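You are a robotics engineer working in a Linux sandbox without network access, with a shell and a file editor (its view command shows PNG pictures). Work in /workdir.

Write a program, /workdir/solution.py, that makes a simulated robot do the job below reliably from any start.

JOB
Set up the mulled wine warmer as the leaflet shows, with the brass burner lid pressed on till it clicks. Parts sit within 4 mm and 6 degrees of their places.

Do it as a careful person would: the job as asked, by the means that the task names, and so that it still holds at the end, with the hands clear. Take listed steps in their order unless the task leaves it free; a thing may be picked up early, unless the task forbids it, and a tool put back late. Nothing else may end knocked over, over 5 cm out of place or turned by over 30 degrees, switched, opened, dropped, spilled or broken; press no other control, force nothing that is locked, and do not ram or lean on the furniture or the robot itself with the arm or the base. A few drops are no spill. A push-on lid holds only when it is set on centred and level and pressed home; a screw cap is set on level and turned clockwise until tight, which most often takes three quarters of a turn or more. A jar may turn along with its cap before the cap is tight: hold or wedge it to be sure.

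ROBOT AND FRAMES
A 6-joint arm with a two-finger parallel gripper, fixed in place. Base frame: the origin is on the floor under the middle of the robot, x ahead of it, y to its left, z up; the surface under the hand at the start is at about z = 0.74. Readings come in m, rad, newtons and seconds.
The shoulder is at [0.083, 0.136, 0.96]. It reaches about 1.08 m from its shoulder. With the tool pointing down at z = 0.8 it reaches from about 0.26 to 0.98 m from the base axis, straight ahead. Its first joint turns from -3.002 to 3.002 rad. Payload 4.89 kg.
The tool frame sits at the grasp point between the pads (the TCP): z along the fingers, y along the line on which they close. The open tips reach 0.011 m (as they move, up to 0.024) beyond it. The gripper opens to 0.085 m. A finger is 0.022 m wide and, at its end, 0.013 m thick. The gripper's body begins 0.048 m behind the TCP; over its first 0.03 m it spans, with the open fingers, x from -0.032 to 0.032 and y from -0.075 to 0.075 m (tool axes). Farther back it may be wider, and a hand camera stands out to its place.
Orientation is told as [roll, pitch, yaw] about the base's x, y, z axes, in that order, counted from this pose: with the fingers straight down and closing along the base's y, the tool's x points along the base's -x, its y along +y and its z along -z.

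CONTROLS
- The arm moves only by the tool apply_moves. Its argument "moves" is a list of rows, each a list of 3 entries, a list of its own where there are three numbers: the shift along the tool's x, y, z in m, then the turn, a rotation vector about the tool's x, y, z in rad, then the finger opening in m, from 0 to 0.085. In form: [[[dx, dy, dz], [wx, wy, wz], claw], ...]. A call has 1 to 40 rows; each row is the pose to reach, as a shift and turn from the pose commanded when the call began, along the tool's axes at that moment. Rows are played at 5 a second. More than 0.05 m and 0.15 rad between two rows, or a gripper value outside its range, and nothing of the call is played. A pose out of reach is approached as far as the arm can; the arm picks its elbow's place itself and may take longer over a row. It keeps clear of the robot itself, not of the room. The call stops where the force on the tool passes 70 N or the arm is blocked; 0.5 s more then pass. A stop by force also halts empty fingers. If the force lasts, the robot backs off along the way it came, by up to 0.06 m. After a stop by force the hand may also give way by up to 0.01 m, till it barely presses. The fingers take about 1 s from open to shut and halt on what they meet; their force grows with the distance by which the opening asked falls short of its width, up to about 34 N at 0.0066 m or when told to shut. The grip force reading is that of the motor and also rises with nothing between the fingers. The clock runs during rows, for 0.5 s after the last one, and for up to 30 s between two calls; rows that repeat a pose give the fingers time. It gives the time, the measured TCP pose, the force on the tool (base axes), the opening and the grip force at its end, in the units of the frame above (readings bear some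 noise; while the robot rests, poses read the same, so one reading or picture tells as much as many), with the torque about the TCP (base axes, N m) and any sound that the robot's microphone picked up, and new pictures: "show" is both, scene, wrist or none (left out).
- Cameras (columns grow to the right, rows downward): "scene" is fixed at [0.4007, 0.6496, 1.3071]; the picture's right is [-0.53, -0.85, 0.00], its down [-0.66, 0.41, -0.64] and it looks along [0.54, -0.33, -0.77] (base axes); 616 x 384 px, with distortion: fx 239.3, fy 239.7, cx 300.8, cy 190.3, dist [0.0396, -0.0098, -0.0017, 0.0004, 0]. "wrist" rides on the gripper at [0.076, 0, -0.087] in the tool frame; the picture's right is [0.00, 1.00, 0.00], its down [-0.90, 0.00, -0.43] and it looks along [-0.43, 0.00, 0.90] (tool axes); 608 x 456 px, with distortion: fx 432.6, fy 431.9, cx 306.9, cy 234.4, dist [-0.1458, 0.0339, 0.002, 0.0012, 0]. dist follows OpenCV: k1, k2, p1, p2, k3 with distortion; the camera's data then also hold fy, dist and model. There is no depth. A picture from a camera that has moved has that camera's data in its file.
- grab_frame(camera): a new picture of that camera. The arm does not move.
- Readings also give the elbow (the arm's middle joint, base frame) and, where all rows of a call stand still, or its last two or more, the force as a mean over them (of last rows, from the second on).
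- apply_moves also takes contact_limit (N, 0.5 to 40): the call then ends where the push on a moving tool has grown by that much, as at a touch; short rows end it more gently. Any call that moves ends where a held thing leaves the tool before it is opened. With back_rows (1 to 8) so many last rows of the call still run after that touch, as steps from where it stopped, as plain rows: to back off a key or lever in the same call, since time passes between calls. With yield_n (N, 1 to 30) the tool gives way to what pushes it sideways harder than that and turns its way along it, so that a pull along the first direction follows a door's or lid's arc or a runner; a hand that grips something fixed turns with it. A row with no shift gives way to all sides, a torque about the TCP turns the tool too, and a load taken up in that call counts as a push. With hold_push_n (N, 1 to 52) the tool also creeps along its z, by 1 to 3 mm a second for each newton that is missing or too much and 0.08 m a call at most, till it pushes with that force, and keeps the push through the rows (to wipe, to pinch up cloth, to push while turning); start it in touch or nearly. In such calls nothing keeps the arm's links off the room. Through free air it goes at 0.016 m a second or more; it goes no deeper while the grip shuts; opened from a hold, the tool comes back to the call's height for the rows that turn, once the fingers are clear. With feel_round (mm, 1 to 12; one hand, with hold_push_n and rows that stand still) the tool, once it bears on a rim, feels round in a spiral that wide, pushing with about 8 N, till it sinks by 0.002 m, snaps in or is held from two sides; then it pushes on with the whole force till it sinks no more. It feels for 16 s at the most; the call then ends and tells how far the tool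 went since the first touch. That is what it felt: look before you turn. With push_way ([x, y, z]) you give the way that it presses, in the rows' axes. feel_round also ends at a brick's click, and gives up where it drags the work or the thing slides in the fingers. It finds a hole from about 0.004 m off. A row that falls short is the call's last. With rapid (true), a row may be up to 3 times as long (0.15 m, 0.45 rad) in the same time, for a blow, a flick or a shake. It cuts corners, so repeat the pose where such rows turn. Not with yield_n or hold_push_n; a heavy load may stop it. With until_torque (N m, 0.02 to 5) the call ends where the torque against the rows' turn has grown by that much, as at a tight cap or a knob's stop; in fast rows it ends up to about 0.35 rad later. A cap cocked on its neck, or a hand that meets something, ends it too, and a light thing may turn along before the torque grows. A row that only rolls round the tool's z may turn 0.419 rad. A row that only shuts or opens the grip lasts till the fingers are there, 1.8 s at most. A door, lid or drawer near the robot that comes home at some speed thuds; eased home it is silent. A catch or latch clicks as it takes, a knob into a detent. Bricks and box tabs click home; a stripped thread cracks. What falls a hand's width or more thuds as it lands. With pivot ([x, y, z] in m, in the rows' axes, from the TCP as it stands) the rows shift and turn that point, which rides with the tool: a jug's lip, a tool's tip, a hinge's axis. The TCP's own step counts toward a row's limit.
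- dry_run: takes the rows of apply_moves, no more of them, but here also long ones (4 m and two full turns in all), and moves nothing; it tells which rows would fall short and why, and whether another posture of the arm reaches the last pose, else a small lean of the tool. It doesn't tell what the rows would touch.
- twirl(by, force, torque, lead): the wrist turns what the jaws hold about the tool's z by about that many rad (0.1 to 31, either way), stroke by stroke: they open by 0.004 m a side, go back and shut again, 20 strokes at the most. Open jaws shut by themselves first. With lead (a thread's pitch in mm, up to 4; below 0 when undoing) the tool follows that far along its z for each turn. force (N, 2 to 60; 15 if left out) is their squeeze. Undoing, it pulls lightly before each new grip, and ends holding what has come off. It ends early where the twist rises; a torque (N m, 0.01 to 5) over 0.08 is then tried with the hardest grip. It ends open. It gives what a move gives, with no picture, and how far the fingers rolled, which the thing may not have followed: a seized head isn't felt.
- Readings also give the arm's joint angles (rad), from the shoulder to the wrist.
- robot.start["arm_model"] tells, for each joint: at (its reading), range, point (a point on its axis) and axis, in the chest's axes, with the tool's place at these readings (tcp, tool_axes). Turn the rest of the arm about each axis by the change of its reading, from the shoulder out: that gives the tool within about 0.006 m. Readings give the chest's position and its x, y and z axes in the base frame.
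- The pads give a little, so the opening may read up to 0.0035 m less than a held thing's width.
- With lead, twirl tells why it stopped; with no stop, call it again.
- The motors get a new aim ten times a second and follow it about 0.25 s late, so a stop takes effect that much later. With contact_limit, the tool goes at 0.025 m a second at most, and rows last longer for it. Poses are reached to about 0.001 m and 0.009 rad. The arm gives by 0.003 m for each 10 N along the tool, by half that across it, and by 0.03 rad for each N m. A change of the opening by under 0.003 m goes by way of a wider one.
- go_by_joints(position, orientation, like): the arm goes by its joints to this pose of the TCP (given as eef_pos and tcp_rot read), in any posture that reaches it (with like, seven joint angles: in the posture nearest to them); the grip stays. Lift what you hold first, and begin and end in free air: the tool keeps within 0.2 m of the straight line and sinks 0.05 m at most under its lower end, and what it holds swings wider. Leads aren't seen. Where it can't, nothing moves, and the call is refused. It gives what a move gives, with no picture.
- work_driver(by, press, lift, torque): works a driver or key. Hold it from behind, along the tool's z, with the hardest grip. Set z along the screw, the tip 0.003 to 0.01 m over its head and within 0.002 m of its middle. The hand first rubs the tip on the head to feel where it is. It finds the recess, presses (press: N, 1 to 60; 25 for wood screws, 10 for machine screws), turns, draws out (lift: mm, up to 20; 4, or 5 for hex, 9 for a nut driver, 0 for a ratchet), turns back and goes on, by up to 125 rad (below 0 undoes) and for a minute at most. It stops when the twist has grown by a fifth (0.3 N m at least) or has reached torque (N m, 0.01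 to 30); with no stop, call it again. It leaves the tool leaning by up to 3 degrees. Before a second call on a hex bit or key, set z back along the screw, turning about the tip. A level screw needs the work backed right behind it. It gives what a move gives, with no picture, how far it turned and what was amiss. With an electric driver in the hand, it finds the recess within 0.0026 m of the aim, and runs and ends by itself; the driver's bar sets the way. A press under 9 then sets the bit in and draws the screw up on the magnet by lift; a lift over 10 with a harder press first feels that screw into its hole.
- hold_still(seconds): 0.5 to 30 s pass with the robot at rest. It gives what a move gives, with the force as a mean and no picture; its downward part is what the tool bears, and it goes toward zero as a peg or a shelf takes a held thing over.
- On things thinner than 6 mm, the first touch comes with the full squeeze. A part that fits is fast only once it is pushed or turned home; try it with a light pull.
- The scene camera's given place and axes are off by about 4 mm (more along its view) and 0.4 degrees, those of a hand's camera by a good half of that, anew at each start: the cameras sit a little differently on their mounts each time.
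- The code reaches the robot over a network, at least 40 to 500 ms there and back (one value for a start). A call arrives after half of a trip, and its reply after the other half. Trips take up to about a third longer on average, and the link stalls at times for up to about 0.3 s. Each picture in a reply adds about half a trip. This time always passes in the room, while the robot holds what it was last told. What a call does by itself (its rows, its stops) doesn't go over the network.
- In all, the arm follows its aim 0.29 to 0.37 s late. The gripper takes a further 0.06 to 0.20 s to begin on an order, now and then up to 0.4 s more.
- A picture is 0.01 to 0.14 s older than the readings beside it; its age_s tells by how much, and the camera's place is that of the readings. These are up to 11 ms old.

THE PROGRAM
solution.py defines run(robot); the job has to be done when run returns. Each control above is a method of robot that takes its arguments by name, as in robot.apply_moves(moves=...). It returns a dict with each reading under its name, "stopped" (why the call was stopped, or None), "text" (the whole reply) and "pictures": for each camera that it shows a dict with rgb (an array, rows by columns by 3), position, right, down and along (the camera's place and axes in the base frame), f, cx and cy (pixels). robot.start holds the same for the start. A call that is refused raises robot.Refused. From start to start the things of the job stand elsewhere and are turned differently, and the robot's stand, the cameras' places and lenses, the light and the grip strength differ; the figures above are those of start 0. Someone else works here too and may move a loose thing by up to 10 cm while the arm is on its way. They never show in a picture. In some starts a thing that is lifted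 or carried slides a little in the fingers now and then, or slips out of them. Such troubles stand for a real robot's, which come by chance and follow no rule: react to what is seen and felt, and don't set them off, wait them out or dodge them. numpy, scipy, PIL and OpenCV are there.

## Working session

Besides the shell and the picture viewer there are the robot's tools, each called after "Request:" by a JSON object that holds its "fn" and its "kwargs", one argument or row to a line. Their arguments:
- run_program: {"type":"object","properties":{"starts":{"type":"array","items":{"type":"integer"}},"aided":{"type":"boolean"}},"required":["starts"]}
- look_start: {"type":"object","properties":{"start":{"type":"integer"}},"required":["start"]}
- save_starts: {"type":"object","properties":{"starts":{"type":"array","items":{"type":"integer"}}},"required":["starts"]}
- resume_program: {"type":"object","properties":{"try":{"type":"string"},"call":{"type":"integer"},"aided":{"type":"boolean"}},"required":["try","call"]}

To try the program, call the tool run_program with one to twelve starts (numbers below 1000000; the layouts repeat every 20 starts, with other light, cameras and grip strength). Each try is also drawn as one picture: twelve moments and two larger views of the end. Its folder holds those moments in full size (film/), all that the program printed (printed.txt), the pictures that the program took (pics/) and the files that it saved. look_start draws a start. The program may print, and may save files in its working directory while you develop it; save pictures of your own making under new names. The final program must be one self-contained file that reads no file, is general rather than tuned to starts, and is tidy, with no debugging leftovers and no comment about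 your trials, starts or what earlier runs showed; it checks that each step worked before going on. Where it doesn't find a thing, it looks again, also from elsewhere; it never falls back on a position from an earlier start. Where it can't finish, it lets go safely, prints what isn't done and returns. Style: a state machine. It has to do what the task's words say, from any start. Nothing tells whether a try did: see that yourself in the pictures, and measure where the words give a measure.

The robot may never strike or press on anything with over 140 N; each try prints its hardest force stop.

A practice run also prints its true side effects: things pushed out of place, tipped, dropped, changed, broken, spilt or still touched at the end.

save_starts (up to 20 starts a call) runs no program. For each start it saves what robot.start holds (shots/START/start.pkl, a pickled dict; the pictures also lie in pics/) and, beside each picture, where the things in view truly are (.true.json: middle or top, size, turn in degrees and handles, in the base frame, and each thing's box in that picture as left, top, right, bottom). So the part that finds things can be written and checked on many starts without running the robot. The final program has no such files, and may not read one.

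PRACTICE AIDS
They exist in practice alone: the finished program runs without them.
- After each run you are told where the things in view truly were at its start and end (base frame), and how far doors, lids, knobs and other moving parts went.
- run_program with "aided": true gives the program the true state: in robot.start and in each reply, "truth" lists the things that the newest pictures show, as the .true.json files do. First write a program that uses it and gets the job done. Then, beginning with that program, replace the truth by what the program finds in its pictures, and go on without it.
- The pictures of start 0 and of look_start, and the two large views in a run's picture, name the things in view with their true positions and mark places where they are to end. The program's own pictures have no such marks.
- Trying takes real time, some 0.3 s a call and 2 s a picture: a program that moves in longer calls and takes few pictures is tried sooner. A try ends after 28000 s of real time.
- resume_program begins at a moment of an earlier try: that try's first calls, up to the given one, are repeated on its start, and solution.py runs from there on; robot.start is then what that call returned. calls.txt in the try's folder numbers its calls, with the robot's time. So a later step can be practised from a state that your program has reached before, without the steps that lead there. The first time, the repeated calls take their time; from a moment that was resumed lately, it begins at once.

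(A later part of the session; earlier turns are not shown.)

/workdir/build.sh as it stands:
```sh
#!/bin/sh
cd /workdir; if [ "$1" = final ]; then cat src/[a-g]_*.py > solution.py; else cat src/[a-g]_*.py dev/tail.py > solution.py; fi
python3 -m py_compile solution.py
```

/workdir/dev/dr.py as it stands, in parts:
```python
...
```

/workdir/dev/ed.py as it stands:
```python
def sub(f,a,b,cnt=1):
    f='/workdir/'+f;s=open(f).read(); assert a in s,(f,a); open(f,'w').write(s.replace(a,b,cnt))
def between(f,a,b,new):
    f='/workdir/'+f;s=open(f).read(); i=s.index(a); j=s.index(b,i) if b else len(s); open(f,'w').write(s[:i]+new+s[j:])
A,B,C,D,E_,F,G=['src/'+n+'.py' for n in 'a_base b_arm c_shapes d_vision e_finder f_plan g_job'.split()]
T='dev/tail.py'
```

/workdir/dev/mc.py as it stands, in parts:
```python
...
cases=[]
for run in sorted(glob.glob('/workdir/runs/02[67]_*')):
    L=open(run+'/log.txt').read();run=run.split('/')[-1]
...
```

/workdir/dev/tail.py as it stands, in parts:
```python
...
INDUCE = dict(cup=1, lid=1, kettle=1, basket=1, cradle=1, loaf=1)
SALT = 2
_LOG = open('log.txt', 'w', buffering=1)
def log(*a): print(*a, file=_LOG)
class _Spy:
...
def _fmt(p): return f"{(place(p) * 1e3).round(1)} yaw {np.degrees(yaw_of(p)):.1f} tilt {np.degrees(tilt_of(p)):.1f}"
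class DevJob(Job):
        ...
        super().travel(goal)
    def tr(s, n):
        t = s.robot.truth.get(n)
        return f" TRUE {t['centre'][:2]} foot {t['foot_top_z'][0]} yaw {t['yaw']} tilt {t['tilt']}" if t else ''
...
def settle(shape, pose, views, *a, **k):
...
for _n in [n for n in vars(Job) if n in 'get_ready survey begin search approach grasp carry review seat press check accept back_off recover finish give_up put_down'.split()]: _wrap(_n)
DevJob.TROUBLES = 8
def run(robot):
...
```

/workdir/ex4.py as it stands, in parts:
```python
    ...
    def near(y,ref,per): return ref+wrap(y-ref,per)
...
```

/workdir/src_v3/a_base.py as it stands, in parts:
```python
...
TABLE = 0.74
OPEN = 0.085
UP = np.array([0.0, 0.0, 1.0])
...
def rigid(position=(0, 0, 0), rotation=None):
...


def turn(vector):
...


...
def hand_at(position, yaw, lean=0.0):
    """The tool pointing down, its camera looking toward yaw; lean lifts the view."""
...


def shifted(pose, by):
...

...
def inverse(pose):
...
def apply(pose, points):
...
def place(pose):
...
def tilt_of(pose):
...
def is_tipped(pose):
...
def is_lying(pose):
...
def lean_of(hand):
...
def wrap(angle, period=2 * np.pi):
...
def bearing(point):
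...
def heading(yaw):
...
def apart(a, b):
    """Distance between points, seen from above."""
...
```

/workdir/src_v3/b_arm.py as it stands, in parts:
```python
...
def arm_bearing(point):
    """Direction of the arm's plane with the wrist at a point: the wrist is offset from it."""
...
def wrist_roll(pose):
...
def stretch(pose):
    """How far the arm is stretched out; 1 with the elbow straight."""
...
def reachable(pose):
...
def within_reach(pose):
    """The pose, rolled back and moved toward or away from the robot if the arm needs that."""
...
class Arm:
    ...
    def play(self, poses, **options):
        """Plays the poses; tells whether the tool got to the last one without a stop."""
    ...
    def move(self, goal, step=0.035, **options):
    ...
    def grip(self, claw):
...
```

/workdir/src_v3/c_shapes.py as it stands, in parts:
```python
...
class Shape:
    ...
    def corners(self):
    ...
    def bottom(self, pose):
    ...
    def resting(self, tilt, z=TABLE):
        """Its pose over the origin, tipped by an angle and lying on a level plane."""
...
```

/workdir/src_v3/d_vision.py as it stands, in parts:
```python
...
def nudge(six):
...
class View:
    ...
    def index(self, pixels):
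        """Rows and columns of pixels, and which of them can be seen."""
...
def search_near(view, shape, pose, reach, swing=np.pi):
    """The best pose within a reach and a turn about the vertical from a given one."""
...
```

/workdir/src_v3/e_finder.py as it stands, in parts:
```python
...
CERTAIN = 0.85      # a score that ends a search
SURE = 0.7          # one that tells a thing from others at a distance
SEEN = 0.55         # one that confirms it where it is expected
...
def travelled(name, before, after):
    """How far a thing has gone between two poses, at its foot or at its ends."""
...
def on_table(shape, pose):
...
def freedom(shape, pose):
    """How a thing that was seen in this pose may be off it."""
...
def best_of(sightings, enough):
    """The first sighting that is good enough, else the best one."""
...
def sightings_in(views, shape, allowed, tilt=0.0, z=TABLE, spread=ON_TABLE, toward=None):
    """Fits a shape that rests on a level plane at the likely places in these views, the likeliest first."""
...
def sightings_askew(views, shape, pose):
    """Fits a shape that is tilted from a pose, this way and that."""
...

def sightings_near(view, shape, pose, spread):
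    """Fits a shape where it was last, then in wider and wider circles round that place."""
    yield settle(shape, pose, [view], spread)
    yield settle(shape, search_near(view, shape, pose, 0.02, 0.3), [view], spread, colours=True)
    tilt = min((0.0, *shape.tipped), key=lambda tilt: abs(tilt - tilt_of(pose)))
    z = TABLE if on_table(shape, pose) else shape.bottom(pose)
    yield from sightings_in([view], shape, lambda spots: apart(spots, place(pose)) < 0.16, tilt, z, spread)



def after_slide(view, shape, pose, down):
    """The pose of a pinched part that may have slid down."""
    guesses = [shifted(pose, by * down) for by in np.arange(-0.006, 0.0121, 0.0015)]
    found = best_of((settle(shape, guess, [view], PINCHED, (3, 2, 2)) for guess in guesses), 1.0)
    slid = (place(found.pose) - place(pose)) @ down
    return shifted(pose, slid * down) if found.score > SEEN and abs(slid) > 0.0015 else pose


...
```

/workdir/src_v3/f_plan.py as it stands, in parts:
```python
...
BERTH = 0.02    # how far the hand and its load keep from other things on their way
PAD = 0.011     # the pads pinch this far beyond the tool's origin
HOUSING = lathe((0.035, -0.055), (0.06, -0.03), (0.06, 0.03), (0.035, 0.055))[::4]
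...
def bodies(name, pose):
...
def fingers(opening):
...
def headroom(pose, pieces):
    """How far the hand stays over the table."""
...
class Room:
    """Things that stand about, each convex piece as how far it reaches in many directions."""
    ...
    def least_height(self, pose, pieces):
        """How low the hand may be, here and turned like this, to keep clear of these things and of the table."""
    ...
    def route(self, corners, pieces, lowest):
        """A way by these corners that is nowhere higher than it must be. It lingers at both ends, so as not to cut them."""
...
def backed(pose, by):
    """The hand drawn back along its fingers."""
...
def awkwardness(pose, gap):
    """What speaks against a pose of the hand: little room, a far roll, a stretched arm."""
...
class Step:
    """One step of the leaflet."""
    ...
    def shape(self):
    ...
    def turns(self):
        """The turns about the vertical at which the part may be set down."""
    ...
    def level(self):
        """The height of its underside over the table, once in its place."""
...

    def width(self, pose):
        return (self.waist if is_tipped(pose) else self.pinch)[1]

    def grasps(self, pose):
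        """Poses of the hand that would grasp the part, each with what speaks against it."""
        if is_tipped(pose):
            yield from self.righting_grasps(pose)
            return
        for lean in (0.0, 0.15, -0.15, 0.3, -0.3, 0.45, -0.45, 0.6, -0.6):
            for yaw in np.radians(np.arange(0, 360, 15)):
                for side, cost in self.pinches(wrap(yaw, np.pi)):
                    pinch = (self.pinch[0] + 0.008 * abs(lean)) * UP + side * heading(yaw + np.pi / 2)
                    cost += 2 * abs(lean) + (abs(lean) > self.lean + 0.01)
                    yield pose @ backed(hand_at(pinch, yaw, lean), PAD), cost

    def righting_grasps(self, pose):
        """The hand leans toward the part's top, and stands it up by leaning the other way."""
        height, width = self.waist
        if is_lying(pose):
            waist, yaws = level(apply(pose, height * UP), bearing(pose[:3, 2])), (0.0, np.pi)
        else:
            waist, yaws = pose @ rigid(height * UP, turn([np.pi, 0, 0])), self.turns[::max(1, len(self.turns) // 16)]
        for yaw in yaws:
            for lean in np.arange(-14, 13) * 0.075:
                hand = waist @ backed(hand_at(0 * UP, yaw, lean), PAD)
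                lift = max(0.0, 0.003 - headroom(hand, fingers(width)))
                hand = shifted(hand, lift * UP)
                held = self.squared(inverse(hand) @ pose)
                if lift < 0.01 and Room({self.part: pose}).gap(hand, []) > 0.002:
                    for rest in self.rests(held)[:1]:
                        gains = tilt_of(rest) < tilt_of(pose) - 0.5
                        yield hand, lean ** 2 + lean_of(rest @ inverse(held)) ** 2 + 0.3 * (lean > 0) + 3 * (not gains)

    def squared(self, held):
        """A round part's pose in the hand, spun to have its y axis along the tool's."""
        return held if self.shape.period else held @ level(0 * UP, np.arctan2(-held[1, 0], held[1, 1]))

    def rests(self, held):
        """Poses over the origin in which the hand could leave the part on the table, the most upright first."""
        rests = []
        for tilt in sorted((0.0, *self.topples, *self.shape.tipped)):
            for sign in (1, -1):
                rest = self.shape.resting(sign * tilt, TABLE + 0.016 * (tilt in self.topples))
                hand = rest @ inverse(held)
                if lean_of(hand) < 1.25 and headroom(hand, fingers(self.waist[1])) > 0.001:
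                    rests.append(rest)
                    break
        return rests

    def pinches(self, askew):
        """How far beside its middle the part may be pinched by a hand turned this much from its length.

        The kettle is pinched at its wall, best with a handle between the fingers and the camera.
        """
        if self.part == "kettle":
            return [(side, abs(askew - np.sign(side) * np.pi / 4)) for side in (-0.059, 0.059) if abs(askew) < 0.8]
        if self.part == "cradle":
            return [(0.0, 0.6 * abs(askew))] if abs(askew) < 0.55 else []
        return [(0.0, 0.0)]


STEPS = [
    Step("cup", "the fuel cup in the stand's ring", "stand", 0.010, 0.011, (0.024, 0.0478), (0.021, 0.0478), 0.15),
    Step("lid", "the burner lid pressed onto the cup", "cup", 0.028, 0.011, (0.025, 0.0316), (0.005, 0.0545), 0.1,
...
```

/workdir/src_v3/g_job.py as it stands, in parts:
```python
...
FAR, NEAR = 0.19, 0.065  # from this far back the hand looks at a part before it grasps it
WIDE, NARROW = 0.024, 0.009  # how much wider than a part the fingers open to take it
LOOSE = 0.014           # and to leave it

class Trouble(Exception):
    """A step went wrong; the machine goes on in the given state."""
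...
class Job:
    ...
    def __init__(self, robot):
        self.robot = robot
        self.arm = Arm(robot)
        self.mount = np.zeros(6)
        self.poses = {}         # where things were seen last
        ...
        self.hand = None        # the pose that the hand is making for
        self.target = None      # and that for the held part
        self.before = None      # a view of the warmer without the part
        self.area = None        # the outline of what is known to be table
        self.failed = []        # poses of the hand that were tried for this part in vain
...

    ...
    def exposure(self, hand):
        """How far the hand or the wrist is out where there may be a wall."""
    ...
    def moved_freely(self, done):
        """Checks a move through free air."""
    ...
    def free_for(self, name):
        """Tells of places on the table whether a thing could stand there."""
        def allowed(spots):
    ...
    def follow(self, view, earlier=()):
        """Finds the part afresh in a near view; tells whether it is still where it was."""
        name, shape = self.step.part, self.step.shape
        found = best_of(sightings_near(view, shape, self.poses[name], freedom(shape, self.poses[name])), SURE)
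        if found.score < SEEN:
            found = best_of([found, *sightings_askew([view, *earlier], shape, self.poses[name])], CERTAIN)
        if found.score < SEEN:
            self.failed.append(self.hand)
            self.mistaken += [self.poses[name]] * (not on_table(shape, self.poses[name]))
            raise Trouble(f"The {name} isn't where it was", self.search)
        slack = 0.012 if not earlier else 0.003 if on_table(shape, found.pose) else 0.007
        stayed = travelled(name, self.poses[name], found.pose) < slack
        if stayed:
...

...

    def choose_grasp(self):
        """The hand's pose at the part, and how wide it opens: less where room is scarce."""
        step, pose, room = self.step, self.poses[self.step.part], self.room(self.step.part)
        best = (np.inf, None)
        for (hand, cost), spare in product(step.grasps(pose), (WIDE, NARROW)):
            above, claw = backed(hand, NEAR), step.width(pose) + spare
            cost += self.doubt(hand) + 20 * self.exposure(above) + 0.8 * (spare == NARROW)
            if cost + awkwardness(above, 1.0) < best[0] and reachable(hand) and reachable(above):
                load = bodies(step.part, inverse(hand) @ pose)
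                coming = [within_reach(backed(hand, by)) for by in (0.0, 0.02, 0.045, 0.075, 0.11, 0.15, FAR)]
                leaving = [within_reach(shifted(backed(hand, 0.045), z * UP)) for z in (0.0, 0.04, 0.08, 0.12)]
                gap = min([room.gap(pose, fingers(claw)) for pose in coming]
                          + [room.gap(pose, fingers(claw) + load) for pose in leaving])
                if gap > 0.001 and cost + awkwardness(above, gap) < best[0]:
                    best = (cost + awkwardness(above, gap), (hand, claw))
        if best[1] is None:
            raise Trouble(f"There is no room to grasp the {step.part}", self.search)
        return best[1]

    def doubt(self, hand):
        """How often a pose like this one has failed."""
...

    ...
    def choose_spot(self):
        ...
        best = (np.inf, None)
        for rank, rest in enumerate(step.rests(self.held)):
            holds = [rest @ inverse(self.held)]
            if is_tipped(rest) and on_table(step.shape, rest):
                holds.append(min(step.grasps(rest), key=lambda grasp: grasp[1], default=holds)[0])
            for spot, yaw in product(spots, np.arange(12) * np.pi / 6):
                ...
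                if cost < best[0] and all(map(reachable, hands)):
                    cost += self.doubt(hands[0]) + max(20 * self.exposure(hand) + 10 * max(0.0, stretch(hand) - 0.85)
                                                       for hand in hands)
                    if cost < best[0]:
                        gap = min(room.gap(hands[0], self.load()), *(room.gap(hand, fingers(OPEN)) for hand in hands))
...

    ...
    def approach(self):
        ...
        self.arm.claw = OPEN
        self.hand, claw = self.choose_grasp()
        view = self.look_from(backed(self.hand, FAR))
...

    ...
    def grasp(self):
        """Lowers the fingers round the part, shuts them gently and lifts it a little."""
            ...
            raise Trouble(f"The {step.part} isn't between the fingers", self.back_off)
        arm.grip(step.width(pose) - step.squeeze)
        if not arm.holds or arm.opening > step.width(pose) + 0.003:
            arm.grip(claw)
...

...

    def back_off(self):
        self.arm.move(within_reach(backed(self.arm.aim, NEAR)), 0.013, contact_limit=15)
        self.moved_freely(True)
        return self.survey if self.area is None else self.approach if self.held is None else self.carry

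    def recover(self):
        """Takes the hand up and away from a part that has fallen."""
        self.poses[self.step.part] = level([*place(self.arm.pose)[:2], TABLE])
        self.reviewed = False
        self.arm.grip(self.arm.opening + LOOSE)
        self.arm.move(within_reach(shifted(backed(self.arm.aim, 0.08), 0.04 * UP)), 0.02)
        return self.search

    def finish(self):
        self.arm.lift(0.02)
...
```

```bash
cd /workdir/dev; cat > e1.py <<'E'
exec(open('/workdir/dev/ed.py').read())
between(F,"    def width(self, pose):","    def rests(self, held):",'''    def grasps(self, pose):
        """Ways to grasp the part: what speaks against each, the pose of the hand and the width between its pads."""
        return sorted(self.righting_grasps(pose) if is_tipped(pose) else self.upright_grasps(pose),
                      key=lambda grasp: grasp[0])

    def upright_grasps(self, pose):
        height, width = self.pinch
        for lean, yaw in product((0.0, 0.15, -0.15, 0.3, -0.3, 0.45, -0.45, 0.6, -0.6), np.arange(24) * np.pi / 12):
            for side, cost in self.pinches(wrap(yaw, np.pi)):
                pinch = (height + 0.008 * abs(lean)) * UP + side * heading(yaw + np.pi / 2)
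                cost += 2 * abs(lean) + (abs(lean) > self.lean + 0.01)
                yield cost, pose @ backed(hand_at(pinch, yaw, lean), PAD), width

    def pinches(self, askew):
        """How far beside its middle the part may be pinched by a hand turned this much from its length.

        The kettle is pinched at its wall, best with a handle between the fingers and the camera.
        """
        if self.part == "kettle":
            return [(side, abs(askew - np.sign(side) * np.pi / 4)) for side in (-0.059, 0.059) if abs(askew) < 0.8]
        if self.part == "cradle":
            return [(0.0, 0.6 * abs(askew) + 3 * (abs(askew) > 0.55))]
        return [(0.0, 0.0)]

    def righting_grasps(self, pose):
        """The hand leans toward the part's top, and stands it up by leaning the other way.

        A grasp that can't do so may still take the part out of a tight place.
        """
        for (waist, width, cost), lean in product(self.waists(pose), np.arange(-14, 13) * 0.075):
            hand = backed(hand_at(0 * UP, 0.0, lean), PAD)
            lift = max(0.0, 0.003 - headroom(waist @ hand, fingers(width)))
            hand = waist @ shifted(hand, lift * UP)
            if lift < min(0.01, 0.006 / np.cos(lean)) and Room({self.part: pose}).gap(hand, []) > 0.002:
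                held = self.squared(inverse(hand) @ pose)
                for rest in self.rests(held, width)[:1]:
                    cost += 0.3 * (lean > 0) + 3 * (tilt_of(rest) > tilt_of(pose) - 0.5)
                    yield cost + lean ** 2 + lean_of(rest @ inverse(held)) ** 2, hand, width

    def waists(self, pose):
        """Where a tipped part can be pinched: frames with y from pad to pad, each with its width and its cost."""
        height, width = self.waist
        length, over = self.shape.corners[:, 2].max(), turn([np.pi, 0, 0])
        if is_lying(pose):
            for yaw in bearing(pose[:3, 2]) + np.array([0.0, np.pi]):
                for roll in (0.0, 0.15, -0.15, 0.3, -0.3):
                    yield level(apply(pose, height * UP), yaw) @ nudge([0, 0, 0, roll, 0, 0]), width, 4 * abs(roll)
                if length + WIDE < OPEN:
                    yield level(apply(pose, length / 2 * UP), yaw + np.pi / 2), length, 0.5
            return
        for yaw in self.turns[::max(1, len(self.turns) // 16)]:
            yield pose @ rigid(height * UP, over) @ level(0 * UP, yaw), width, 0.0
            for end in (-0.06, 0.06) * (self.part == "cradle"):
                yield pose @ rigid([end, 0, 0.002], over) @ level(0 * UP, yaw), 0.0234, 4.0

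    def squared(self, held):
        """A round part's pose in the hand, spun to have its x axis in one plane with the fingers."""
        return held if self.shape.period else held @ level(0 * UP, bearing(held[2, :3]))

''')
sub(F,"def rests(self, held):","def rests(self, held, width):")
sub(F,"fingers(self.waist[1])","fingers(width)")
s=open('/workdir/'+F).read();i=s.rindex("    def pinches(self, askew):");j=s.index("\nSTEPS = [");open('/workdir/'+F,'w').write(s[:i]+s[j:])
sub(F,"PAD = 0.011 ","WIDE, NARROW = 0.024, 0.009  # how much wider than a part the fingers open to take it\nPAD = 0.011 ")
sub(G,"WIDE, NARROW = 0.024, 0.009  # how much wider than a part the fingers open to take it\nLOOSE = 0.014           # and to leave it","LOOSE = 0.014           # how much wider than a part the fingers open to leave it")
between(G,"    def choose_grasp(self):","    def doubt(",'''    def choose_grasp(self):
        """The hand's pose at the part, the part's width there, and how wide the fingers open: less where room is scarce."""
        step, pose, room = self.step, self.poses[self.step.part], self.room(self.step.part)
        best = (np.inf, None)
        for (cost, hand, width), spare in product(step.grasps(pose), (WIDE, NARROW)):
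            above, pieces = backed(hand, NEAR), fingers(width + spare)
            cost += self.doubt(hand) + 20 * self.exposure(above) + 0.8 * (spare == NARROW)
            if cost + awkwardness(above, 1.0) < best[0] and reachable(hand) and reachable(above) \\
                    and room.gap(hand, pieces) > 0.001:
                load = bodies(step.part, inverse(hand) @ pose)
                coming = [within_reach(backed(hand, by)) for by in (0.0, 0.02, 0.045, 0.075, 0.11, 0.15, FAR)]
                leaving = [within_reach(shifted(backed(hand, 0.045), z * UP)) for z in (0.0, 0.04, 0.08, 0.12)]
                gap = min([room.gap(pose, pieces) for pose in coming] + [room.gap(pose, pieces + load) for pose in leaving])
                if gap > 0.001 and cost + awkwardness(above, gap) < best[0]:
                    best = (cost + awkwardness(above, gap), (hand, width, width + spare))
        if best[1] is None:
            raise Trouble(f"There is no room to grasp the {step.part}", self.search)
        return best[1]

''')
sub(G,"self.hand, claw = self.choose_grasp()","self.hand, self.width, claw = self.choose_grasp()")
sub(G,"arm.grip(step.width(pose) - step.squeeze)","arm.grip(self.width - step.squeeze)")
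sub(G,"arm.opening > step.width(pose) + 0.003","arm.opening > self.width + 0.003")
sub(G,"        self.target = None      # and that for the held part\n","        self.target = None      # and that for the held part\n        self.width = None       # the part's width where it is pinched\n")
sub(G,"step.rests(self.held)","step.rests(self.held, self.width)")
sub(G,"holds.append(min(step.grasps(rest), key=lambda grasp: grasp[1], default=holds)[0])","holds += [hand for _, hand, _ in step.grasps(rest)[:1]]")
between(E_,"def sightings_near(","def after_slide(",'''def sightings_near(view, shape, pose, spread, allowed=lambda spots: True):
    """Fits a shape where it was last and, failing that, in wider and wider circles round that place."""
    yield settle(shape, pose, [view], spread)
    yield (near := settle(shape, search_near(view, shape, pose, 0.02, 0.3), [view], spread, colours=True))
    if near.score < SEEN:
        tilt = min((0.0, *shape.tipped), key=lambda tilt: abs(tilt - tilt_of(pose)))
        z = TABLE if on_table(shape, pose) else shape.bottom(pose)
        yield from sightings_in([view], shape, lambda spots: allowed(spots) & (apart(spots, place(pose)) < 0.16),
                                tilt, z, spread)


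''')
sub(G,'''        name, shape = self.step.part, self.step.shape
        found = best_of(sightings_near(view, shape, self.poses[name], freedom(shape, self.poses[name])), SURE)
        if found.score < SEEN:
            found = best_of([found, *sightings_askew([view, *earlier], shape, self.poses[name])], CERTAIN)
        if found.score < SEEN:
            self.failed.append(self.hand)
            self.mistaken += [self.poses[name]] * (not on_table(shape, self.poses[name]))
''','''        name, shape, pose = self.step.part, self.step.shape, self.poses[self.step.part]
        found = best_of(sightings_near(view, shape, pose, freedom(shape, pose), self.free_for(name)), SURE)
        if found.score < SEEN:
            found = best_of([found, *sightings_askew([view, *earlier], shape, pose)], CERTAIN)
        if found.score < SEEN:
            self.failed.append(self.hand)
            self.mistaken += [pose] * (not on_table(shape, pose))
''')
sub(G,"stayed = travelled(name, self.poses[name], found.pose) < slack","stayed = travelled(name, pose, found.pose) < slack")
E
python3 e1.py; sed -i 's/cost += 0.3 \* (lean > 0) + 3 \* (tilt_of(rest) > tilt_of(pose) - 0.5)/cost += 0.3 * (lean > 0) + 3 * (tilt_of(rest) > tilt_of(pose) - 0.5)/' ../src/f_plan.py; (python3 mc.py basket:1.5708,cup:1.5708 6 v &  python3 mc.py loaf:1.63,cradle:0,cradle:3.1416 6 v; wait)
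```

```text
026_start300 loaf:1.63 stand gap 14 [ 10. -98.  21.] -177
026_start301 cradle:3.1416 stand gap 4 [-47. -93. -13.] 34
026_start305 cradle:3.1416 stand gap 2 [-13. -89. -13.] -50
026_start305 cradle:3.1416 stand gap 4 [ 20. -92. -13.] -33
026_start307 cradle:3.1416 stand gap 1 [-58. -89. -13.] -99
{('cradle:0', 'ok'): 108, ('cradle:3.1416', 'ok'): 104, ('loaf:1.63', 'ok'): 101, ('loaf:1.63', 'no'): 1, ('cradle:3.1416', 'no'): 4} 365 s
{('basket:1.5708', 'ok'): 120, ('cup:1.5708', 'ok'): 114} 435 s
```

```bash
cd /workdir; cat > /tmp/e.py <<'E'
exec(open('/workdir/dev/ed.py').read())
between(T,"def run(robot):",None,'''def _resumed(job):
    import glob, re
    key = f"t={job.robot.start['time']} p={job.robot.start['eef_pos']}"
    for f in sorted(glob.glob('/workdir/runs/*/log.txt')):
        for l in open(f):
            if key in l and l.lstrip().startswith('#'):
                n, d = int(l.split()[0][1:]), f[:-8]
                snaps = sorted(glob.glob(d + '/snap_*.pkl')); st = [pickle.load(open(x, 'rb')) for x in snaps if int(x[-7:-4]) <= n]
                job.mount, job.poses, job.built = st[-1]['mount'], st[-1]['poses'], st[-1]['built']
                job.area = cv2.convexHull(np.float32([place(p)[:2] for p in max(st, key=lambda s: (not s['built'], len(s['poses'])))['poses'].values()]))
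                if job.step.part not in job.poses or st[-1]['held'] is not None: job.poses[job.step.part] = level([*place(job.arm.pose)[:2], TABLE])
                job.legs = {}; job.rng = np.random.default_rng(SALT); job.reviewed = True
                return job.search
def run(robot):
    try: job = DevJob(_Spy(robot)); job.run(_resumed(job) if robot.start['time'] > 5 else job.get_ready)
    except Exception: log(traceback.format_exc()); raise
''')
E
python3 /tmp/e.py; sed -i 's/^INDUCE = .*/INDUCE = dict(cup=0, lid=0, kettle=0, basket=0, cradle=0, loaf=0)/' dev/tail.py; ./build.sh; for s in 312 314 317 319; do echo $s; grep -E "== (search|recover)" runs/027_start$s/log.txt | tail -10 | head -10 | awk '{printf "%s:%s:%s ", $2,$3,$5}'; echo; done; sed -n 1,4p runs/027_start314/calls.txt; sed -n 262,268p runs/027_start314/calls.txt
```

```text
312
recover:kettle:119 search:kettle:121 recover:basket:173 search:basket:175 search:basket:209 recover:basket:226 search:basket:228 search:basket:256 search:basket:268 search:basket:274 
314
search:kettle:228 recover:basket:279 search:basket:281 search:basket:291 search:basket:295 search:basket:299 search:basket:303 search:basket:307 search:basket:311 search:basket:315 
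317
search:cradle:306 recover:loaf:367 search:loaf:369 search:loaf:379 search:loaf:383 search:loaf:387 search:loaf:391 search:loaf:395 search:loaf:399 search:loaf:403 
319
search:basket:227 recover:cradle:276 search:cradle:278 search:cradle:288 search:cradle:292 search:cradle:296 search:cradle:300 search:cradle:304 search:cradle:308 search:cradle:312 
1 0.1 s grab_frame
2 4.7 s apply_moves
3 4.9 s grab_frame
4 8.2 s apply_moves
262 564.2 s apply_moves
263 566.0 s apply_moves
264 572.0 s apply_moves
265 572.1 s grab_frame
266 574.6 s apply_moves
267 574.7 s grab_frame
268 580.5 s apply_moves
```

Request:
{"fn": "resume_program", "kwargs": {
  "try": "027_start314",
  "call": 281,
  "aided": true
}}

```text
start 314: the program ran to its end; ended at 597 s after 0 calls; force stops 0; side effects: none; picture: runs/028_start314/film.png
truly, at the start (base frame, m): iron warmer stand middle [0.47, -0.342, 0.825], turned 133.0 degrees; fuel cup middle [0.278, -0.586, 0.757], turned -168.0 degrees; copper kettle middle [0.69, -0.204, 0.784], turned 145.0 degrees; spice basket middle [0.432, -0.704, 0.769], turned 139.0 degrees; sugar cradle middle [0.449, -0.566, 0.748], turned -31.0 degrees; sugar loaf middle [0.336, -0.731, 0.791], turned 37.0 degrees; brass burner lid middle [0.556, -0.805, 0.751], turned 24.0 degrees; leaflet middle [0.774, -0.603, 0.873], turned -148.0 degrees
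truly, at the end (base frame, m): iron warmer stand middle [0.47, -0.342, 0.825], turned 133.0 degrees; fuel cup middle [0.444, -0.428, 0.767], turned -172.0 degrees; copper kettle middle [0.632, -0.271, 0.784], turned 108.0 degrees; spice basket middle [0.432, -0.704, 0.769], turned 139.0 degrees; sugar cradle middle [0.446, -0.571, 0.748], turned -34.0 degrees; sugar loaf middle [0.336, -0.731, 0.791], turned 37.0 degrees; brass burner lid middle [0.557, -0.805, 0.751], turned 24.0 degrees; leaflet middle [0.774, -0.603, 0.873], turned -148.0 degrees
```

Request:
{"fn": "resume_program", "kwargs": {
  "try": "027_start317",
  "call": 369,
  "aided": true
}}

```text
start 317: the program ran to its end; ended at 847 s after 0 calls; force stops 0; side effects: none; picture: runs/029_start317/film.png
truly, at the start (base frame, m): iron warmer stand middle [0.541, 0.097, 0.825], turned -140.0 degrees; fuel cup middle [0.735, 0.014, 0.757], turned -89.0 degrees; copper kettle middle [0.663, 0.419, 0.784], turned -163.0 degrees; spice basket middle [0.607, -0.166, 0.769], turned 119.0 degrees; sugar cradle middle [0.72, -0.332, 0.748], turned -44.0 degrees; sugar loaf middle [0.77, -0.074, 0.791], turned 14.0 degrees; brass burner lid middle [0.482, -0.077, 0.751], turned 71.0 degrees
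truly, at the end (base frame, m): iron warmer stand middle [0.541, 0.097, 0.825], turned -140.0 degrees; fuel cup middle [0.543, 0.097, 0.767], turned -82.0 degrees; copper kettle middle [0.747, 0.438, 0.784], turned -170.0 degrees; spice basket middle [0.607, -0.166, 0.769], turned 119.0 degrees; sugar cradle middle [0.72, -0.332, 0.748], turned -44.0 degrees; sugar loaf middle [0.641, 0.014, 0.791], turned 16.0 degrees; brass burner lid middle [0.482, -0.077, 0.751], turned 71.0 degrees; leaflet middle [0.917, 0.147, 0.873], turned -91.0 degrees
```

Request:
{"fn": "resume_program", "kwargs": {
  "try": "027_start319",
  "call": 278,
  "aided": true
}}

```text
start 319: the program ran to its end; ended at 715 s after 0 calls; force stops 0; side effects: ww kettle is still touched; picture: runs/030_start319/film.png
truly, at the start (base frame, m): iron warmer stand middle [0.498, 0.246, 0.825], turned -145.0 degrees; fuel cup middle [0.703, 0.32, 0.757], turned -131.0 degrees; copper kettle middle [0.579, 0.481, 0.784], turned -13.0 degrees; spice basket middle [0.621, 0.03, 0.769], turned 156.0 degrees; sugar cradle middle [0.647, -0.107, 0.748], turned 85.0 degrees; sugar loaf middle [0.707, 0.171, 0.791], turned 141.0 degrees; brass burner lid middle [0.698, 0.088, 0.751], turned -74.0 degrees
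truly, at the end (base frame, m): iron warmer stand middle [0.499, 0.246, 0.825], turned -145.0 degrees; fuel cup middle [0.499, 0.246, 0.767], turned -156.0 degrees; copper kettle middle [0.5, 0.246, 1.118], turned 60.0 degrees; spice basket middle [0.643, 0.209, 0.76], turned 88.0 degrees; sugar cradle middle [0.647, -0.107, 0.748], turned 85.0 degrees; sugar loaf middle [0.712, 0.17, 0.791], turned 142.0 degrees; brass burner lid middle [0.499, 0.246, 0.789], turned -164.0 degrees
```

Request:
{"fn": "resume_program", "kwargs": {
  "try": "027_start312",
  "call": 256,
  "aided": true
}}

```text
start 312: the program ran to its end; ended at 560 s after 0 calls; force stops 0; side effects: none; picture: runs/031_start312/film.png
truly, at the start (base frame, m): iron warmer stand middle [0.596, 0.26, 0.825], turned -87.0 degrees; fuel cup middle [0.532, -0.082, 0.757], turned -64.0 degrees; copper kettle middle [0.55, 0.494, 0.784], turned 9.0 degrees; spice basket middle [0.646, -0.128, 0.769], turned -76.0 degrees; sugar cradle middle [0.44, 0.084, 0.748], turned -179.0 degrees; sugar loaf middle [0.636, 0.064, 0.791], turned 166.0 degrees; brass burner lid middle [0.472, 0.193, 0.751], turned 39.0 degrees
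truly, at the end (base frame, m): iron warmer stand middle [0.596, 0.26, 0.825], turned -87.0 degrees; fuel cup middle [0.596, 0.259, 0.767], turned 13.0 degrees; copper kettle middle [0.595, 0.259, 0.877], turned -92.0 degrees; spice basket middle [0.647, -0.136, 0.769], turned -78.0 degrees; sugar cradle middle [0.437, 0.079, 0.748], turned -179.0 degrees; sugar loaf middle [0.636, 0.064, 0.791], turned 166.0 degrees; brass burner lid middle [0.642, 0.337, 0.761], turned 171.0 degrees; leaflet middle [0.93, 0.202, 0.873], turned -88.0 degrees
```

```bash
cd /workdir; rm -rf runs/028_* runs/029_* runs/030_* runs/031_*; cat > /tmp/e.py <<'E'
exec(open('/workdir/dev/ed.py').read())
between(T,"def _resumed(job):",None,'''def run(robot):
    try: job = DevJob(_Spy(robot)); job.run(job.get_ready)
    except Exception: log(traceback.format_exc()); raise
''')
sub(T,"SALT = 2\n","SALT = 2\nFLIP = dict(cup=1.75, lid=1.85, cradle=1.85)\n")
sub(T,"    def tr(s, n):",'''    def choose_grasp(s):
        st = s.step
        if st.part in FLIP:
            pose = s.poses[st.part]; g = [x for x in Step.grasps(st, pose) if lean_of(x[1]) > 0.55 and x[1][2, 0] < 0 and x[0] < 4]
            st.grasps = lambda p: g
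        try: r = super().choose_grasp()
        except Trouble: FLIP.pop(st.part, 0); raise
        finally: vars(st).pop('grasps', 0)
        log('   GRASP', st.part, 'lean %.2f roll %.2f width %.1f claw %.1f' % (lean_of(r[0]), r[0][2, 1], r[1] * 1e3, r[2] * 1e3)); return r
    def choose_turn(s):
        st = s.step
        if st.part in FLIP:
            tilt = FLIP.pop(st.part)
            st.rests = lambda held, width: sorted((st.shape.resting(k * tilt, TABLE + 0.03) for k in (1, -1)), key=lambda r: lean_of(r @ inverse(held)))[:1]
            try: s.set_aside()
            finally: vars(st).pop('rests', 0)
            log('   INDUCED', st.part, _fmt(s.target), 'from stand 0'); s.robot.lost = st.part
            raise Trouble(f"The {st.part} was turned over (induced)", s.search)
        return super().choose_turn()
    def set_aside(s):
        super().set_aside(); log('   ASIDE', s.step.part, _fmt(s.target))
    def tr(s, n):''')
E
python3 /tmp/e.py;  sed -i 's/^INDUCE = .*/INDUCE = dict(basket=1, loaf=1)/; s/^DevJob.TROUBLES = 8/DevJob.TROUBLES = 9/' dev/tail.py; ./build.sh
```

```text
(no output)
```

Request:
{"fn": "run_program", "kwargs": {
  "starts": [320,321,322,323],
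  "aided": true
}}

```text
start 320: the program ran to its end; ended at 1111 s after 434 calls; force stops 0; side effects: none; picture: runs/032_start320/film.png
truly, at the start (base frame, m): iron warmer stand middle [0.527, 0.148, 0.825], turned 91.0 degrees; fuel cup middle [0.633, -0.074, 0.757], turned 119.0 degrees; copper kettle middle [0.571, 0.544, 0.784], turned 140.0 degrees; spice basket middle [0.543, 0.0, 0.769], turned 68.0 degrees; sugar cradle middle [0.69, -0.226, 0.748], turned -43.0 degrees; sugar loaf middle [0.713, 0.119, 0.791], turned -86.0 degrees; brass burner lid middle [0.399, 0.03, 0.751], turned 148.0 degrees
truly, at the end (base frame, m): iron warmer stand middle [0.527, 0.148, 0.825], turned 91.0 degrees; fuel cup middle [0.527, 0.147, 0.767], turned 73.0 degrees; copper kettle middle [0.527, 0.149, 0.857], turned 91.0 degrees; spice basket middle [0.529, 0.149, 0.846], turned 21.0 degrees; sugar cradle middle [0.527, 0.149, 0.902], turned 91.0 degrees; sugar loaf middle [0.528, 0.149, 0.947], turned -52.0 degrees
The cup was turned over (induced).
The lid was turned over (induced).
The lid was set down for a new hold.
The basket slipped (induced).
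The basket was set down for a new hold.
The basket was set down for a new hold.
The cradle was turned over (induced).
The cradle was set down for a new hold.
The loaf slipped (induced).
The loaf was set down for a new hold.
The mulled wine warmer is set up.

start 321: the program ran to its end; ended at 1139 s after 479 calls; force stops 0; side effects: none; picture: runs/032_start321/film.png
truly, at the start (base frame, m): iron warmer stand middle [0.675, 0.204, 0.825], turned 5.0 degrees; fuel cup middle [0.5, -0.049, 0.757], turned -176.0 degrees; copper kettle middle [0.632, 0.425, 0.784], turned -146.0 degrees; spice basket middle [0.694, -0.223, 0.769], turned 88.0 degrees; sugar cradle middle [0.73, 0.01, 0.748], turned -73.0 degrees; sugar loaf middle [0.78, -0.228, 0.791], turned 175.0 degrees; brass burner lid middle [0.615, -0.189, 0.751], turned -120.0 degrees
truly, at the end (base frame, m): iron warmer stand middle [0.675, 0.204, 0.825], turned 5.0 degrees; fuel cup middle [0.674, 0.204, 0.767], turned 51.0 degrees; copper kettle middle [0.675, 0.205, 0.857], turned -176.0 degrees; spice basket middle [0.676, 0.204, 0.846], turned -1.0 degrees; sugar cradle middle [0.675, 0.204, 0.902], turned -175.0 degrees; sugar loaf middle [0.676, 0.204, 0.947], turned 159.0 degrees; leaflet middle [0.925, 0.092, 0.873], turned -87.0 degrees
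The cup was turned over (induced).
The cup was set down for a new hold.
The cup was set down for a new hold.
The lid was turned over (induced).
The lid was set down for a new hold.
The basket slipped (induced).
The basket was set down for a new hold.
The basket was set down for a new hold.
The basket slipped out of the fingers.
The cradle was turned over (induced).
The cradle was set down for a new hold.
The loaf slipped (induced).
The mulled wine warmer is set up.

start 322: the program ran to its end; ended at 122 s after 60 calls; force stops 0; side effects: none; picture: runs/032_start322/film.png
truly, at the start (base frame, m): iron warmer stand middle [0.46, -0.315, 0.825], turned -70.0 degrees; fuel cup middle [0.532, -0.521, 0.757], turned -125.0 degrees; copper kettle middle [0.714, -0.186, 0.784], turned 172.0 degrees; spice basket middle [0.298, -0.653, 0.769], turned -130.0 degrees; sugar cradle middle [0.43, -0.813, 0.748], turned 128.0 degrees; sugar loaf middle [0.451, -0.547, 0.791], turned -126.0 degrees; brass burner lid middle [0.349, -0.423, 0.751], turned 143.0 degrees
truly, at the end (base frame, m): iron warmer stand middle [0.46, -0.315, 0.825], turned -70.0 degrees; fuel cup middle [0.407, -0.579, 0.757], turned -138.0 degrees; copper kettle middle [0.714, -0.186, 0.784], turned 172.0 degrees; spice basket middle [0.298, -0.653, 0.769], turned -130.0 degrees; sugar cradle middle [0.43, -0.813, 0.748], turned 128.0 degrees; sugar loaf middle [0.451, -0.547, 0.791], turned -126.0 degrees; brass burner lid middle [0.349, -0.423, 0.751], turned 143.0 degrees
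The cup was turned over (induced).
The arm didn't get where it was sent.
The arm didn't get where it was sent.
The arm didn't get where it was sent.
The arm didn't get where it was sent.
The arm didn't get where it was sent.
The arm didn't get where it was sent.
The arm didn't get where it was sent.
The arm didn't get where it was sent.
The arm didn't get where it was sent.
Not done: the fuel cup in the stand's ring; the burner lid pressed onto the cup; the kettle in the forks; the spice basket in the kettle's ring; the sugar cradle across the kettle; the sugar loaf in the cradle.

start 323: the program ran to its end; ended at 1015 s after 427 calls; force stops 0; side effects: none; picture: runs/032_start323/film.png
truly, at the start (base frame, m): iron warmer stand middle [0.78, -0.106, 0.825], turned 23.0 degrees; fuel cup middle [0.609, -0.47, 0.757], turned -48.0 degrees; copper kettle middle [0.933, -0.202, 0.784], turned -137.0 degrees; spice basket middle [0.42, -0.52, 0.769], turned -175.0 degrees; sugar cradle middle [0.549, -0.268, 0.748], turned 54.0 degrees; sugar loaf middle [0.622, -0.58, 0.791], turned 50.0 degrees; brass burner lid middle [0.772, -0.336, 0.751], turned -82.0 degrees
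truly, at the end (base frame, m): iron warmer stand middle [0.78, -0.106, 0.825], turned 23.0 degrees; fuel cup middle [0.78, -0.107, 0.767], turned 146.0 degrees; copper kettle middle [0.781, -0.107, 0.857], turned -157.0 degrees; spice basket middle [0.78, -0.107, 0.846], turned 142.0 degrees; sugar cradle middle [0.78, -0.107, 0.902], turned 23.0 degrees; sugar loaf middle [0.779, -0.108, 0.947], turned 78.0 degrees
The cup has moved.
The cup was turned over (induced).
The lid was turned over (induced).
The lid was set down for a new hold.
The basket slipped (induced).
The cradle was turned over (induced).
The cradle was set down for a new hold.
The loaf slipped (induced).
The mulled wine warmer is set up.
```

```bash
cd /workdir; python3 dev/dr.py 032; grep -v "settle" runs/032_start322/log.txt | sed -n '/== carry/,$p' | cut -c1-420 | head -24; grep -hE "GRASP|ASIDE|FOUND" runs/032_start32[01]/log.txt | cut -c1-130 | head -50
```

```text
# start320
  cup z60 d0 -> foot 0.74 tilt 0 OK
  lid z59 d0 -> foot 0.74 tilt 180 [was set down for a new] OK
  basket z182 d156 -> foot 0.737 tilt 90 [was set down for a new] [was set down for a new] OK
  cradle z113 d0 -> foot 0.74 tilt 180 [was set down for a new] OK
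  loaf z195 d41 -> foot 0.728 tilt 94 [was set down for a new] OK
# start321
  cup z60 d0 -> foot 0.74 tilt 180 [was set down for a new] [was set down for a new] OK
  lid z59 d0 -> foot 0.74 tilt 180 [was set down for a new] OK
  basket z108 d153 -> foot 0.732 tilt 90 [was set down for a new] [was set down for a new]
  REAL basket -> foot 0.74 tilt 0 OK
  cradle z113 d0 -> foot 0.74 tilt 180 [was set down for a new] OK
  loaf z25 d262 -> foot 0.74 tilt 0 OK
# start322
  cup z60 d0 [didn't get where it wa] [didn't get where it wa] [didn't get where it wa] [didn't get where it wa] [didn't get where it wa] [didn't get where it wa] [didn't get where it wa] [didn't get where it wa] [didn't get where it wa] FAILED
# start323
   !! TROUBLE The cup has moved
  cup z60 d0 -> foot 0.74 tilt 0 OK
  lid z59 d0 -> foot 0.74 tilt 180 [was set down for a new] OK
  basket z173 d97 -> foot 0.74 tilt 0 OK
  cradle z113 d0 -> foot 0.74 tilt 180 [was set down for a new] OK
  loaf z25 d434 -> foot 0.74 tilt 0 OK
== carry cup call 27 cpu 26
   ROUTE cup 4 4 3 3 3 4 4 5 7 8 10 11 11 11 11 11 9 10 10 10 10
   #28 apply_moves n=21  t=83.9 p=[0.3381, -0.5525, 0.8399] r=[0.007, 1.148, 2.63] F=[-0.16, 0.39, 0.45] op=0.0479 g=6.5    
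   #29 look
   HELD cup same [15.9  0.1 34.3] world [ 370.9 -571.3  840.3] yaw 150.2 tilt 100.2  TRUE [0.356, -0.563] foot 0.803 yaw -99.0 tilt 100
   #30 apply_moves n=4  t=86.2 p=[0.3378, -0.5532, 0.814] r=[0.007, 1.148, 2.63] F=[-0.3, 0.5, -0.8] op=0.0479 g=7.0    
   #31 apply_moves n=6  t=88.2 p=[0.3372, -0.5522, 0.8] r=[0.007, 1.148, 2.63] F=[-0.6, 0.1, -0.5] op=0.0479 g=7.5    
   #32 apply_moves n=2  t=89.8 p=[0.3372, -0.5521, 0.8] r=[0.007, 1.147, 2.63] F=[-0.19, 0.12, -0.22] op=0.0623 g=0.1    
   #33 apply_moves n=8  t=92.3 p=[0.2583, -0.5066, 0.8407] r=[0.01, 1.15, 2.632] F=[-0.2, 0.5, -0.3] op=0.0623 g=0.1    
   ASIDE cup [ 370.  -571.   799.9] yaw 150.0 tilt 100.3
   INDUCED cup [ 370.  -571.   799.9] yaw 150.0 tilt 100.3 from stand 0
!! TROUBLE The cup was turned over (induced)
== search cup call 33 cpu 31
   #34 apply_moves n=17  t=93.6 p=[0.2581, -0.5066, 0.8902] r=[0.009, 1.148, 2.63] F=[0.3, 0.0, 0.6] op=0.085 g=0.0 [-1.899, 0.497, 0.0, 2.442, 3.344, 0.461, 2.014]   SHORT arm can: row 2 (row 2: the arm would meet the robot's body; short by 0.03 m and 0.0 rad) joints allow a turn about the tool's z of: [0.873, -5.061] chest position: [-0.0001, 0.0001, 0.96] chest axes: [[1.0, 0.0, 0.0], [0.0, 1.0, 0.0], [0.0, 0.0, 1
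   #35 apply_moves n=2  t=94.8 p=[0.2585, -0.5062, 0.8409] r=[0.012, 1.15, 2.634] F=[-0.3, -0.3, -0.5] op=0.085 g=0.1    
!! TROUBLE The arm didn't get where it was sent
== back_off cup call 35 cpu 32
   #36 apply_moves n=6 {'contact_limit': 15} t=96.3 p=[0.2441, -0.502, 0.8491] r=[0.011, 1.15, 2.63] F=[-1.2, 0.2, 0.3] op=0.085 g=0.0 [-1.939, 0.616, 0.0, 2.454, 3.4, 0.447, 1.929]   SHORT arm can: row 2 (row 2: the arm would meet the robot's body; short by 0.004 m and 0.0 rad) joints allow a turn about the tool's z of: [1.047, -4.887] chest position: [-0.0001, 0.0001, 0.96] chest axes: [[1.0, 0.0, 0.0], [0.0, 1.0, 
== approach cup call 36 cpu 32
== search cup call 36 cpu 32
   #37 apply_moves n=40  t=97.5 p=[0.2442, -0.5019, 0.851] r=[0.011, 1.15, 2.63] F=[0.2, -0.9, 0.0] op=0.085 g=0.1 [-1.939, 0.609, 0.0, 2.454, 3.393, 0.447, 1.929]   SHORT arm can: row 1 (row 1: the arm would meet the robot's body; short by 0.039 m and 0.0 rad) joints allow a turn about the tool's z of: [1.047, -4.887] chest position: [-0.0001, 0.0001, 0.96] chest axes: [[1.0, 0.0, 0.0], [0.0, 1.0, 0.0], [0.0, 0.0, 1
   #38 apply_moves n=1  t=98.5 p=[0.2434, -0.5021, 0.8484] r=[0.011, 1.15, 2.63] F=[0.0, 0.4, -0.4] op=0.085 g=0.1    
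!! TROUBLE The arm didn't get where it was sent
== back_off cup call 38 cpu 32
   GRASP cup lean 0.60 roll 0.00 width 47.8 claw 71.8
   ASIDE cup [833.4   8.9 799.9] yaw -120.0 tilt 100.3
   FOUND cup [832.1  13.1 740. ] yaw 9.8 tilt 0.0  TRUE [0.831, 0.013] foot 0.74 yaw 22.0 tilt 0
   GRASP cup lean 0.00 roll -0.00 width 47.8 claw 71.8
   GRASP lid lean 0.60 roll 0.00 width 31.6 claw 55.6
   ASIDE lid [677.5  58.9 799.2] yaw -90.0 tilt 106.0
   FOUND lid [669.2  -3.9 762. ] yaw 2.7 tilt 180.0  TRUE [0.668, -0.004] foot 0.74 yaw -150.0 tilt 180
   GRASP lid lean 1.05 roll -0.00 width 54.5 claw 78.5
   ASIDE lid [719.5  -6.  780.2] yaw 30.0 tilt 61.9
   FOUND lid [685.2  -9.3 740. ] yaw 5.1 tilt 0.0  TRUE [0.684, -0.009] foot 0.74 yaw -96.0 tilt 0
   GRASP lid lean 0.00 roll 0.00 width 31.6 claw 55.6
   GRASP kettle lean 0.00 roll -0.00 width 5.2 claw 29.2
   GRASP basket lean 0.45 roll 0.00 width 39.7 claw 63.7
   FOUND basket [ 393.7 -112.6  760. ] yaw 125.8 tilt 90.0  TRUE [0.376, -0.089] foot 0.737 yaw -144.0 tilt 90
   GRASP basket lean 0.00 roll 0.00 width 39.0 claw 63.0
   ASIDE basket [705.7 -35.1 760. ] yaw -150.0 tilt 90.0
   FOUND basket [706.1 -34.  760. ] yaw -149.5 tilt 90.0  TRUE [0.68, -0.049] foot 0.736 yaw -60.0 tilt 90
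   GRASP basket lean 0.90 roll 0.00 width 39.0 claw 63.0
   ASIDE basket [ 677.5 -101.3  740. ] yaw -120.0 tilt 0.0
   FOUND basket [ 678.6 -100.6  740. ] yaw 5.2 tilt 0.0  TRUE [0.678, -0.101] foot 0.74 yaw -42.0 tilt 0
   GRASP basket lean 0.00 roll 0.00 width 39.7 claw 63.7
   GRASP cradle lean 0.60 roll -0.00 width 54.7 claw 78.7
   ASIDE cradle [ 623.6 -158.1  852.9] yaw 60.0 tilt 106.0
   FOUND cradle [ 655.  -103.   757.3] yaw 64.1 tilt 180.0  TRUE [0.654, -0.103] foot 0.74 yaw -116.0 tilt 180
   GRASP cradle lean 0.90 roll 0.00 width 54.7 claw 78.7
   ASIDE cradle [671.6 -54.7 827.8] yaw 30.0 tilt 57.3
   FOUND cradle [654. -64. 740.] yaw 29.0 tilt 0.0  TRUE [0.653, -0.064] foot 0.74 yaw 29.0 tilt 0
   GRASP cradle lean 0.00 roll -0.00 width 54.7 claw 78.7
   GRASP loaf lean 0.00 roll -0.00 width 40.5 claw 64.5
   FOUND loaf [618.1 139.3 763.1] yaw -10.4 tilt 93.4  TRUE [0.668, 0.129] foot 0.728 yaw -102.0 tilt 94
   GRASP loaf lean 0.75 roll 0.00 width 42.0 claw 66.0
   ASIDE loaf [ 677.5 -101.3  740. ] yaw -0.0 tilt 0.0
   FOUND loaf [ 679.2 -100.8  740. ] yaw -2.4 tilt 0.0  TRUE [0.678, -0.101] foot 0.74 yaw -71.0 tilt 0
   GRASP loaf lean 0.00 roll -0.00 width 40.5 claw 64.5
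   GRASP cup lean 0.60 roll 0.00 width 47.8 claw 71.8
   ASIDE cup [530.4  14.3 799.9] yaw -120.0 tilt 100.3
   FOUND cup [479.6 -48.8 774.4] yaw -26.8 tilt 180.0  TRUE [0.48, -0.049] foot 0.74 yaw 135.0 tilt 180
   GRASP cup lean 0.75 roll 0.00 width 47.8 claw 71.8
   ASIDE cup [518.5  14.5 764.2] yaw -60.0 tilt 90.0
   FOUND cup [518.7  14.6 764.2] yaw -59.1 tilt 90.0  TRUE [0.528, 0.0] foot 0.734 yaw 30.0 tilt 90
   GRASP cup lean 0.82 roll 0.00 width 47.8 claw 71.8
   ASIDE cup [624.5   4.1 740. ] yaw -30.0 tilt 0.0
   FOUND cup [624.1   3.5 740. ] yaw 0.7 tilt 0.0  TRUE [0.624, 0.004] foot 0.74 yaw -14.0 tilt 0
   GRASP cup lean 0.00 roll 0.00 width 47.8 claw 71.8
   GRASP lid lean 0.60 roll 0.00 width 31.6 claw 55.6
   ASIDE lid [529.6  13.  799.2] yaw -120.0 tilt 106.0
   FOUND lid [503.1 -33.4 762. ] yaw 5.5 tilt 180.0  TRUE [0.503, -0.033] foot 0.74 yaw 172.0 tilt 180
   GRASP lid lean 1.05 roll 0.00 width 54.5 claw 78.5
   ASIDE lid [569.8 -37.8 780.2] yaw -60.0 tilt 61.9
   FOUND lid [570.3 -36.4 740. ] yaw -2.0 tilt 0.0  TRUE [0.57, -0.036] foot 0.74 yaw -73.0 tilt 0
```

```bash
cd /workdir; cat > /tmp/e.py <<'E'
exec(open('/workdir/dev/ed.py').read())
sub(G,'''                    cost += self.doubt(hands[0]) + max(20 * self.exposure(hand) + 10 * max(0.0, stretch(hand) - 0.85)
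                                                       for hand in hands)
''','''                    cost += max(20 * self.exposure(hand) + 10 * max(0.0, abs(stretch(hand) - 0.65) - 0.2)
                                for hand in hands) + self.doubt(hands[0])
''')
between(G,"    def back_off(self):","    def recover(self):",'''    def back_off(self):
        """Draws the hand back and, if it is empty, turns it fingers down, which frees a folded wrist."""
        arm = self.arm
        arm.move(within_reach(backed(arm.aim, NEAR)), 0.013, contact_limit=15)
        self.moved_freely(True)
        if self.held is not None:
            return self.carry
        if lean_of(arm.aim) > 0.5:
            upright, room = hand_at(place(arm.aim), arm_bearing(place(arm.aim)) + wrist_roll(arm.aim)), self.room()
            upright[2, 3] = max(upright[2, 3], room.least_height(upright, fingers(OPEN)))
            arm.play(room.route([arm.aim, within_reach(upright)], fingers(OPEN), TABLE), contact_limit=15)
        return self.survey if self.area is None else self.approach

''')
sub(T,"FLIP = dict(cup=1.75, lid=1.85, cradle=1.85)\n","""FLIP = dict(cup=1.5, basket=1.5, cradle=1.85, loaf=1.55)
FORCE = dict(cup=[lambda c, h, w: w < .04, lambda c, h, w: abs(h[2, 1]) > .25 and c < 4.2], basket=[lambda c, h, w: w > .05, lambda c, h, w: abs(h[2, 1]) > .25 and c < 4.2], loaf=[lambda c, h, w: abs(h[2, 1]) > .25 and c < 4.2],
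             cradle=[lambda c, h, w: w < .03, lambda c, h, w: True, lambda c, h, w: 3.8 < c < 4])
""")
sub(T,"            st.grasps = lambda p: g\n","""            st.grasps = lambda p: g
        elif FORCE.get(st.part):
            f = FORCE[st.part].pop(0); g = [x for x in Step.grasps(st, s.poses[st.part]) if f(*x)]; log('   FORCED', len(g))
            if g: st.grasps = lambda p: g
""")
E
python3 /tmp/e.py;  sed -i 's/^INDUCE = .*/INDUCE = {}/' dev/tail.py; ./build.sh
```

```text
(no output)
```

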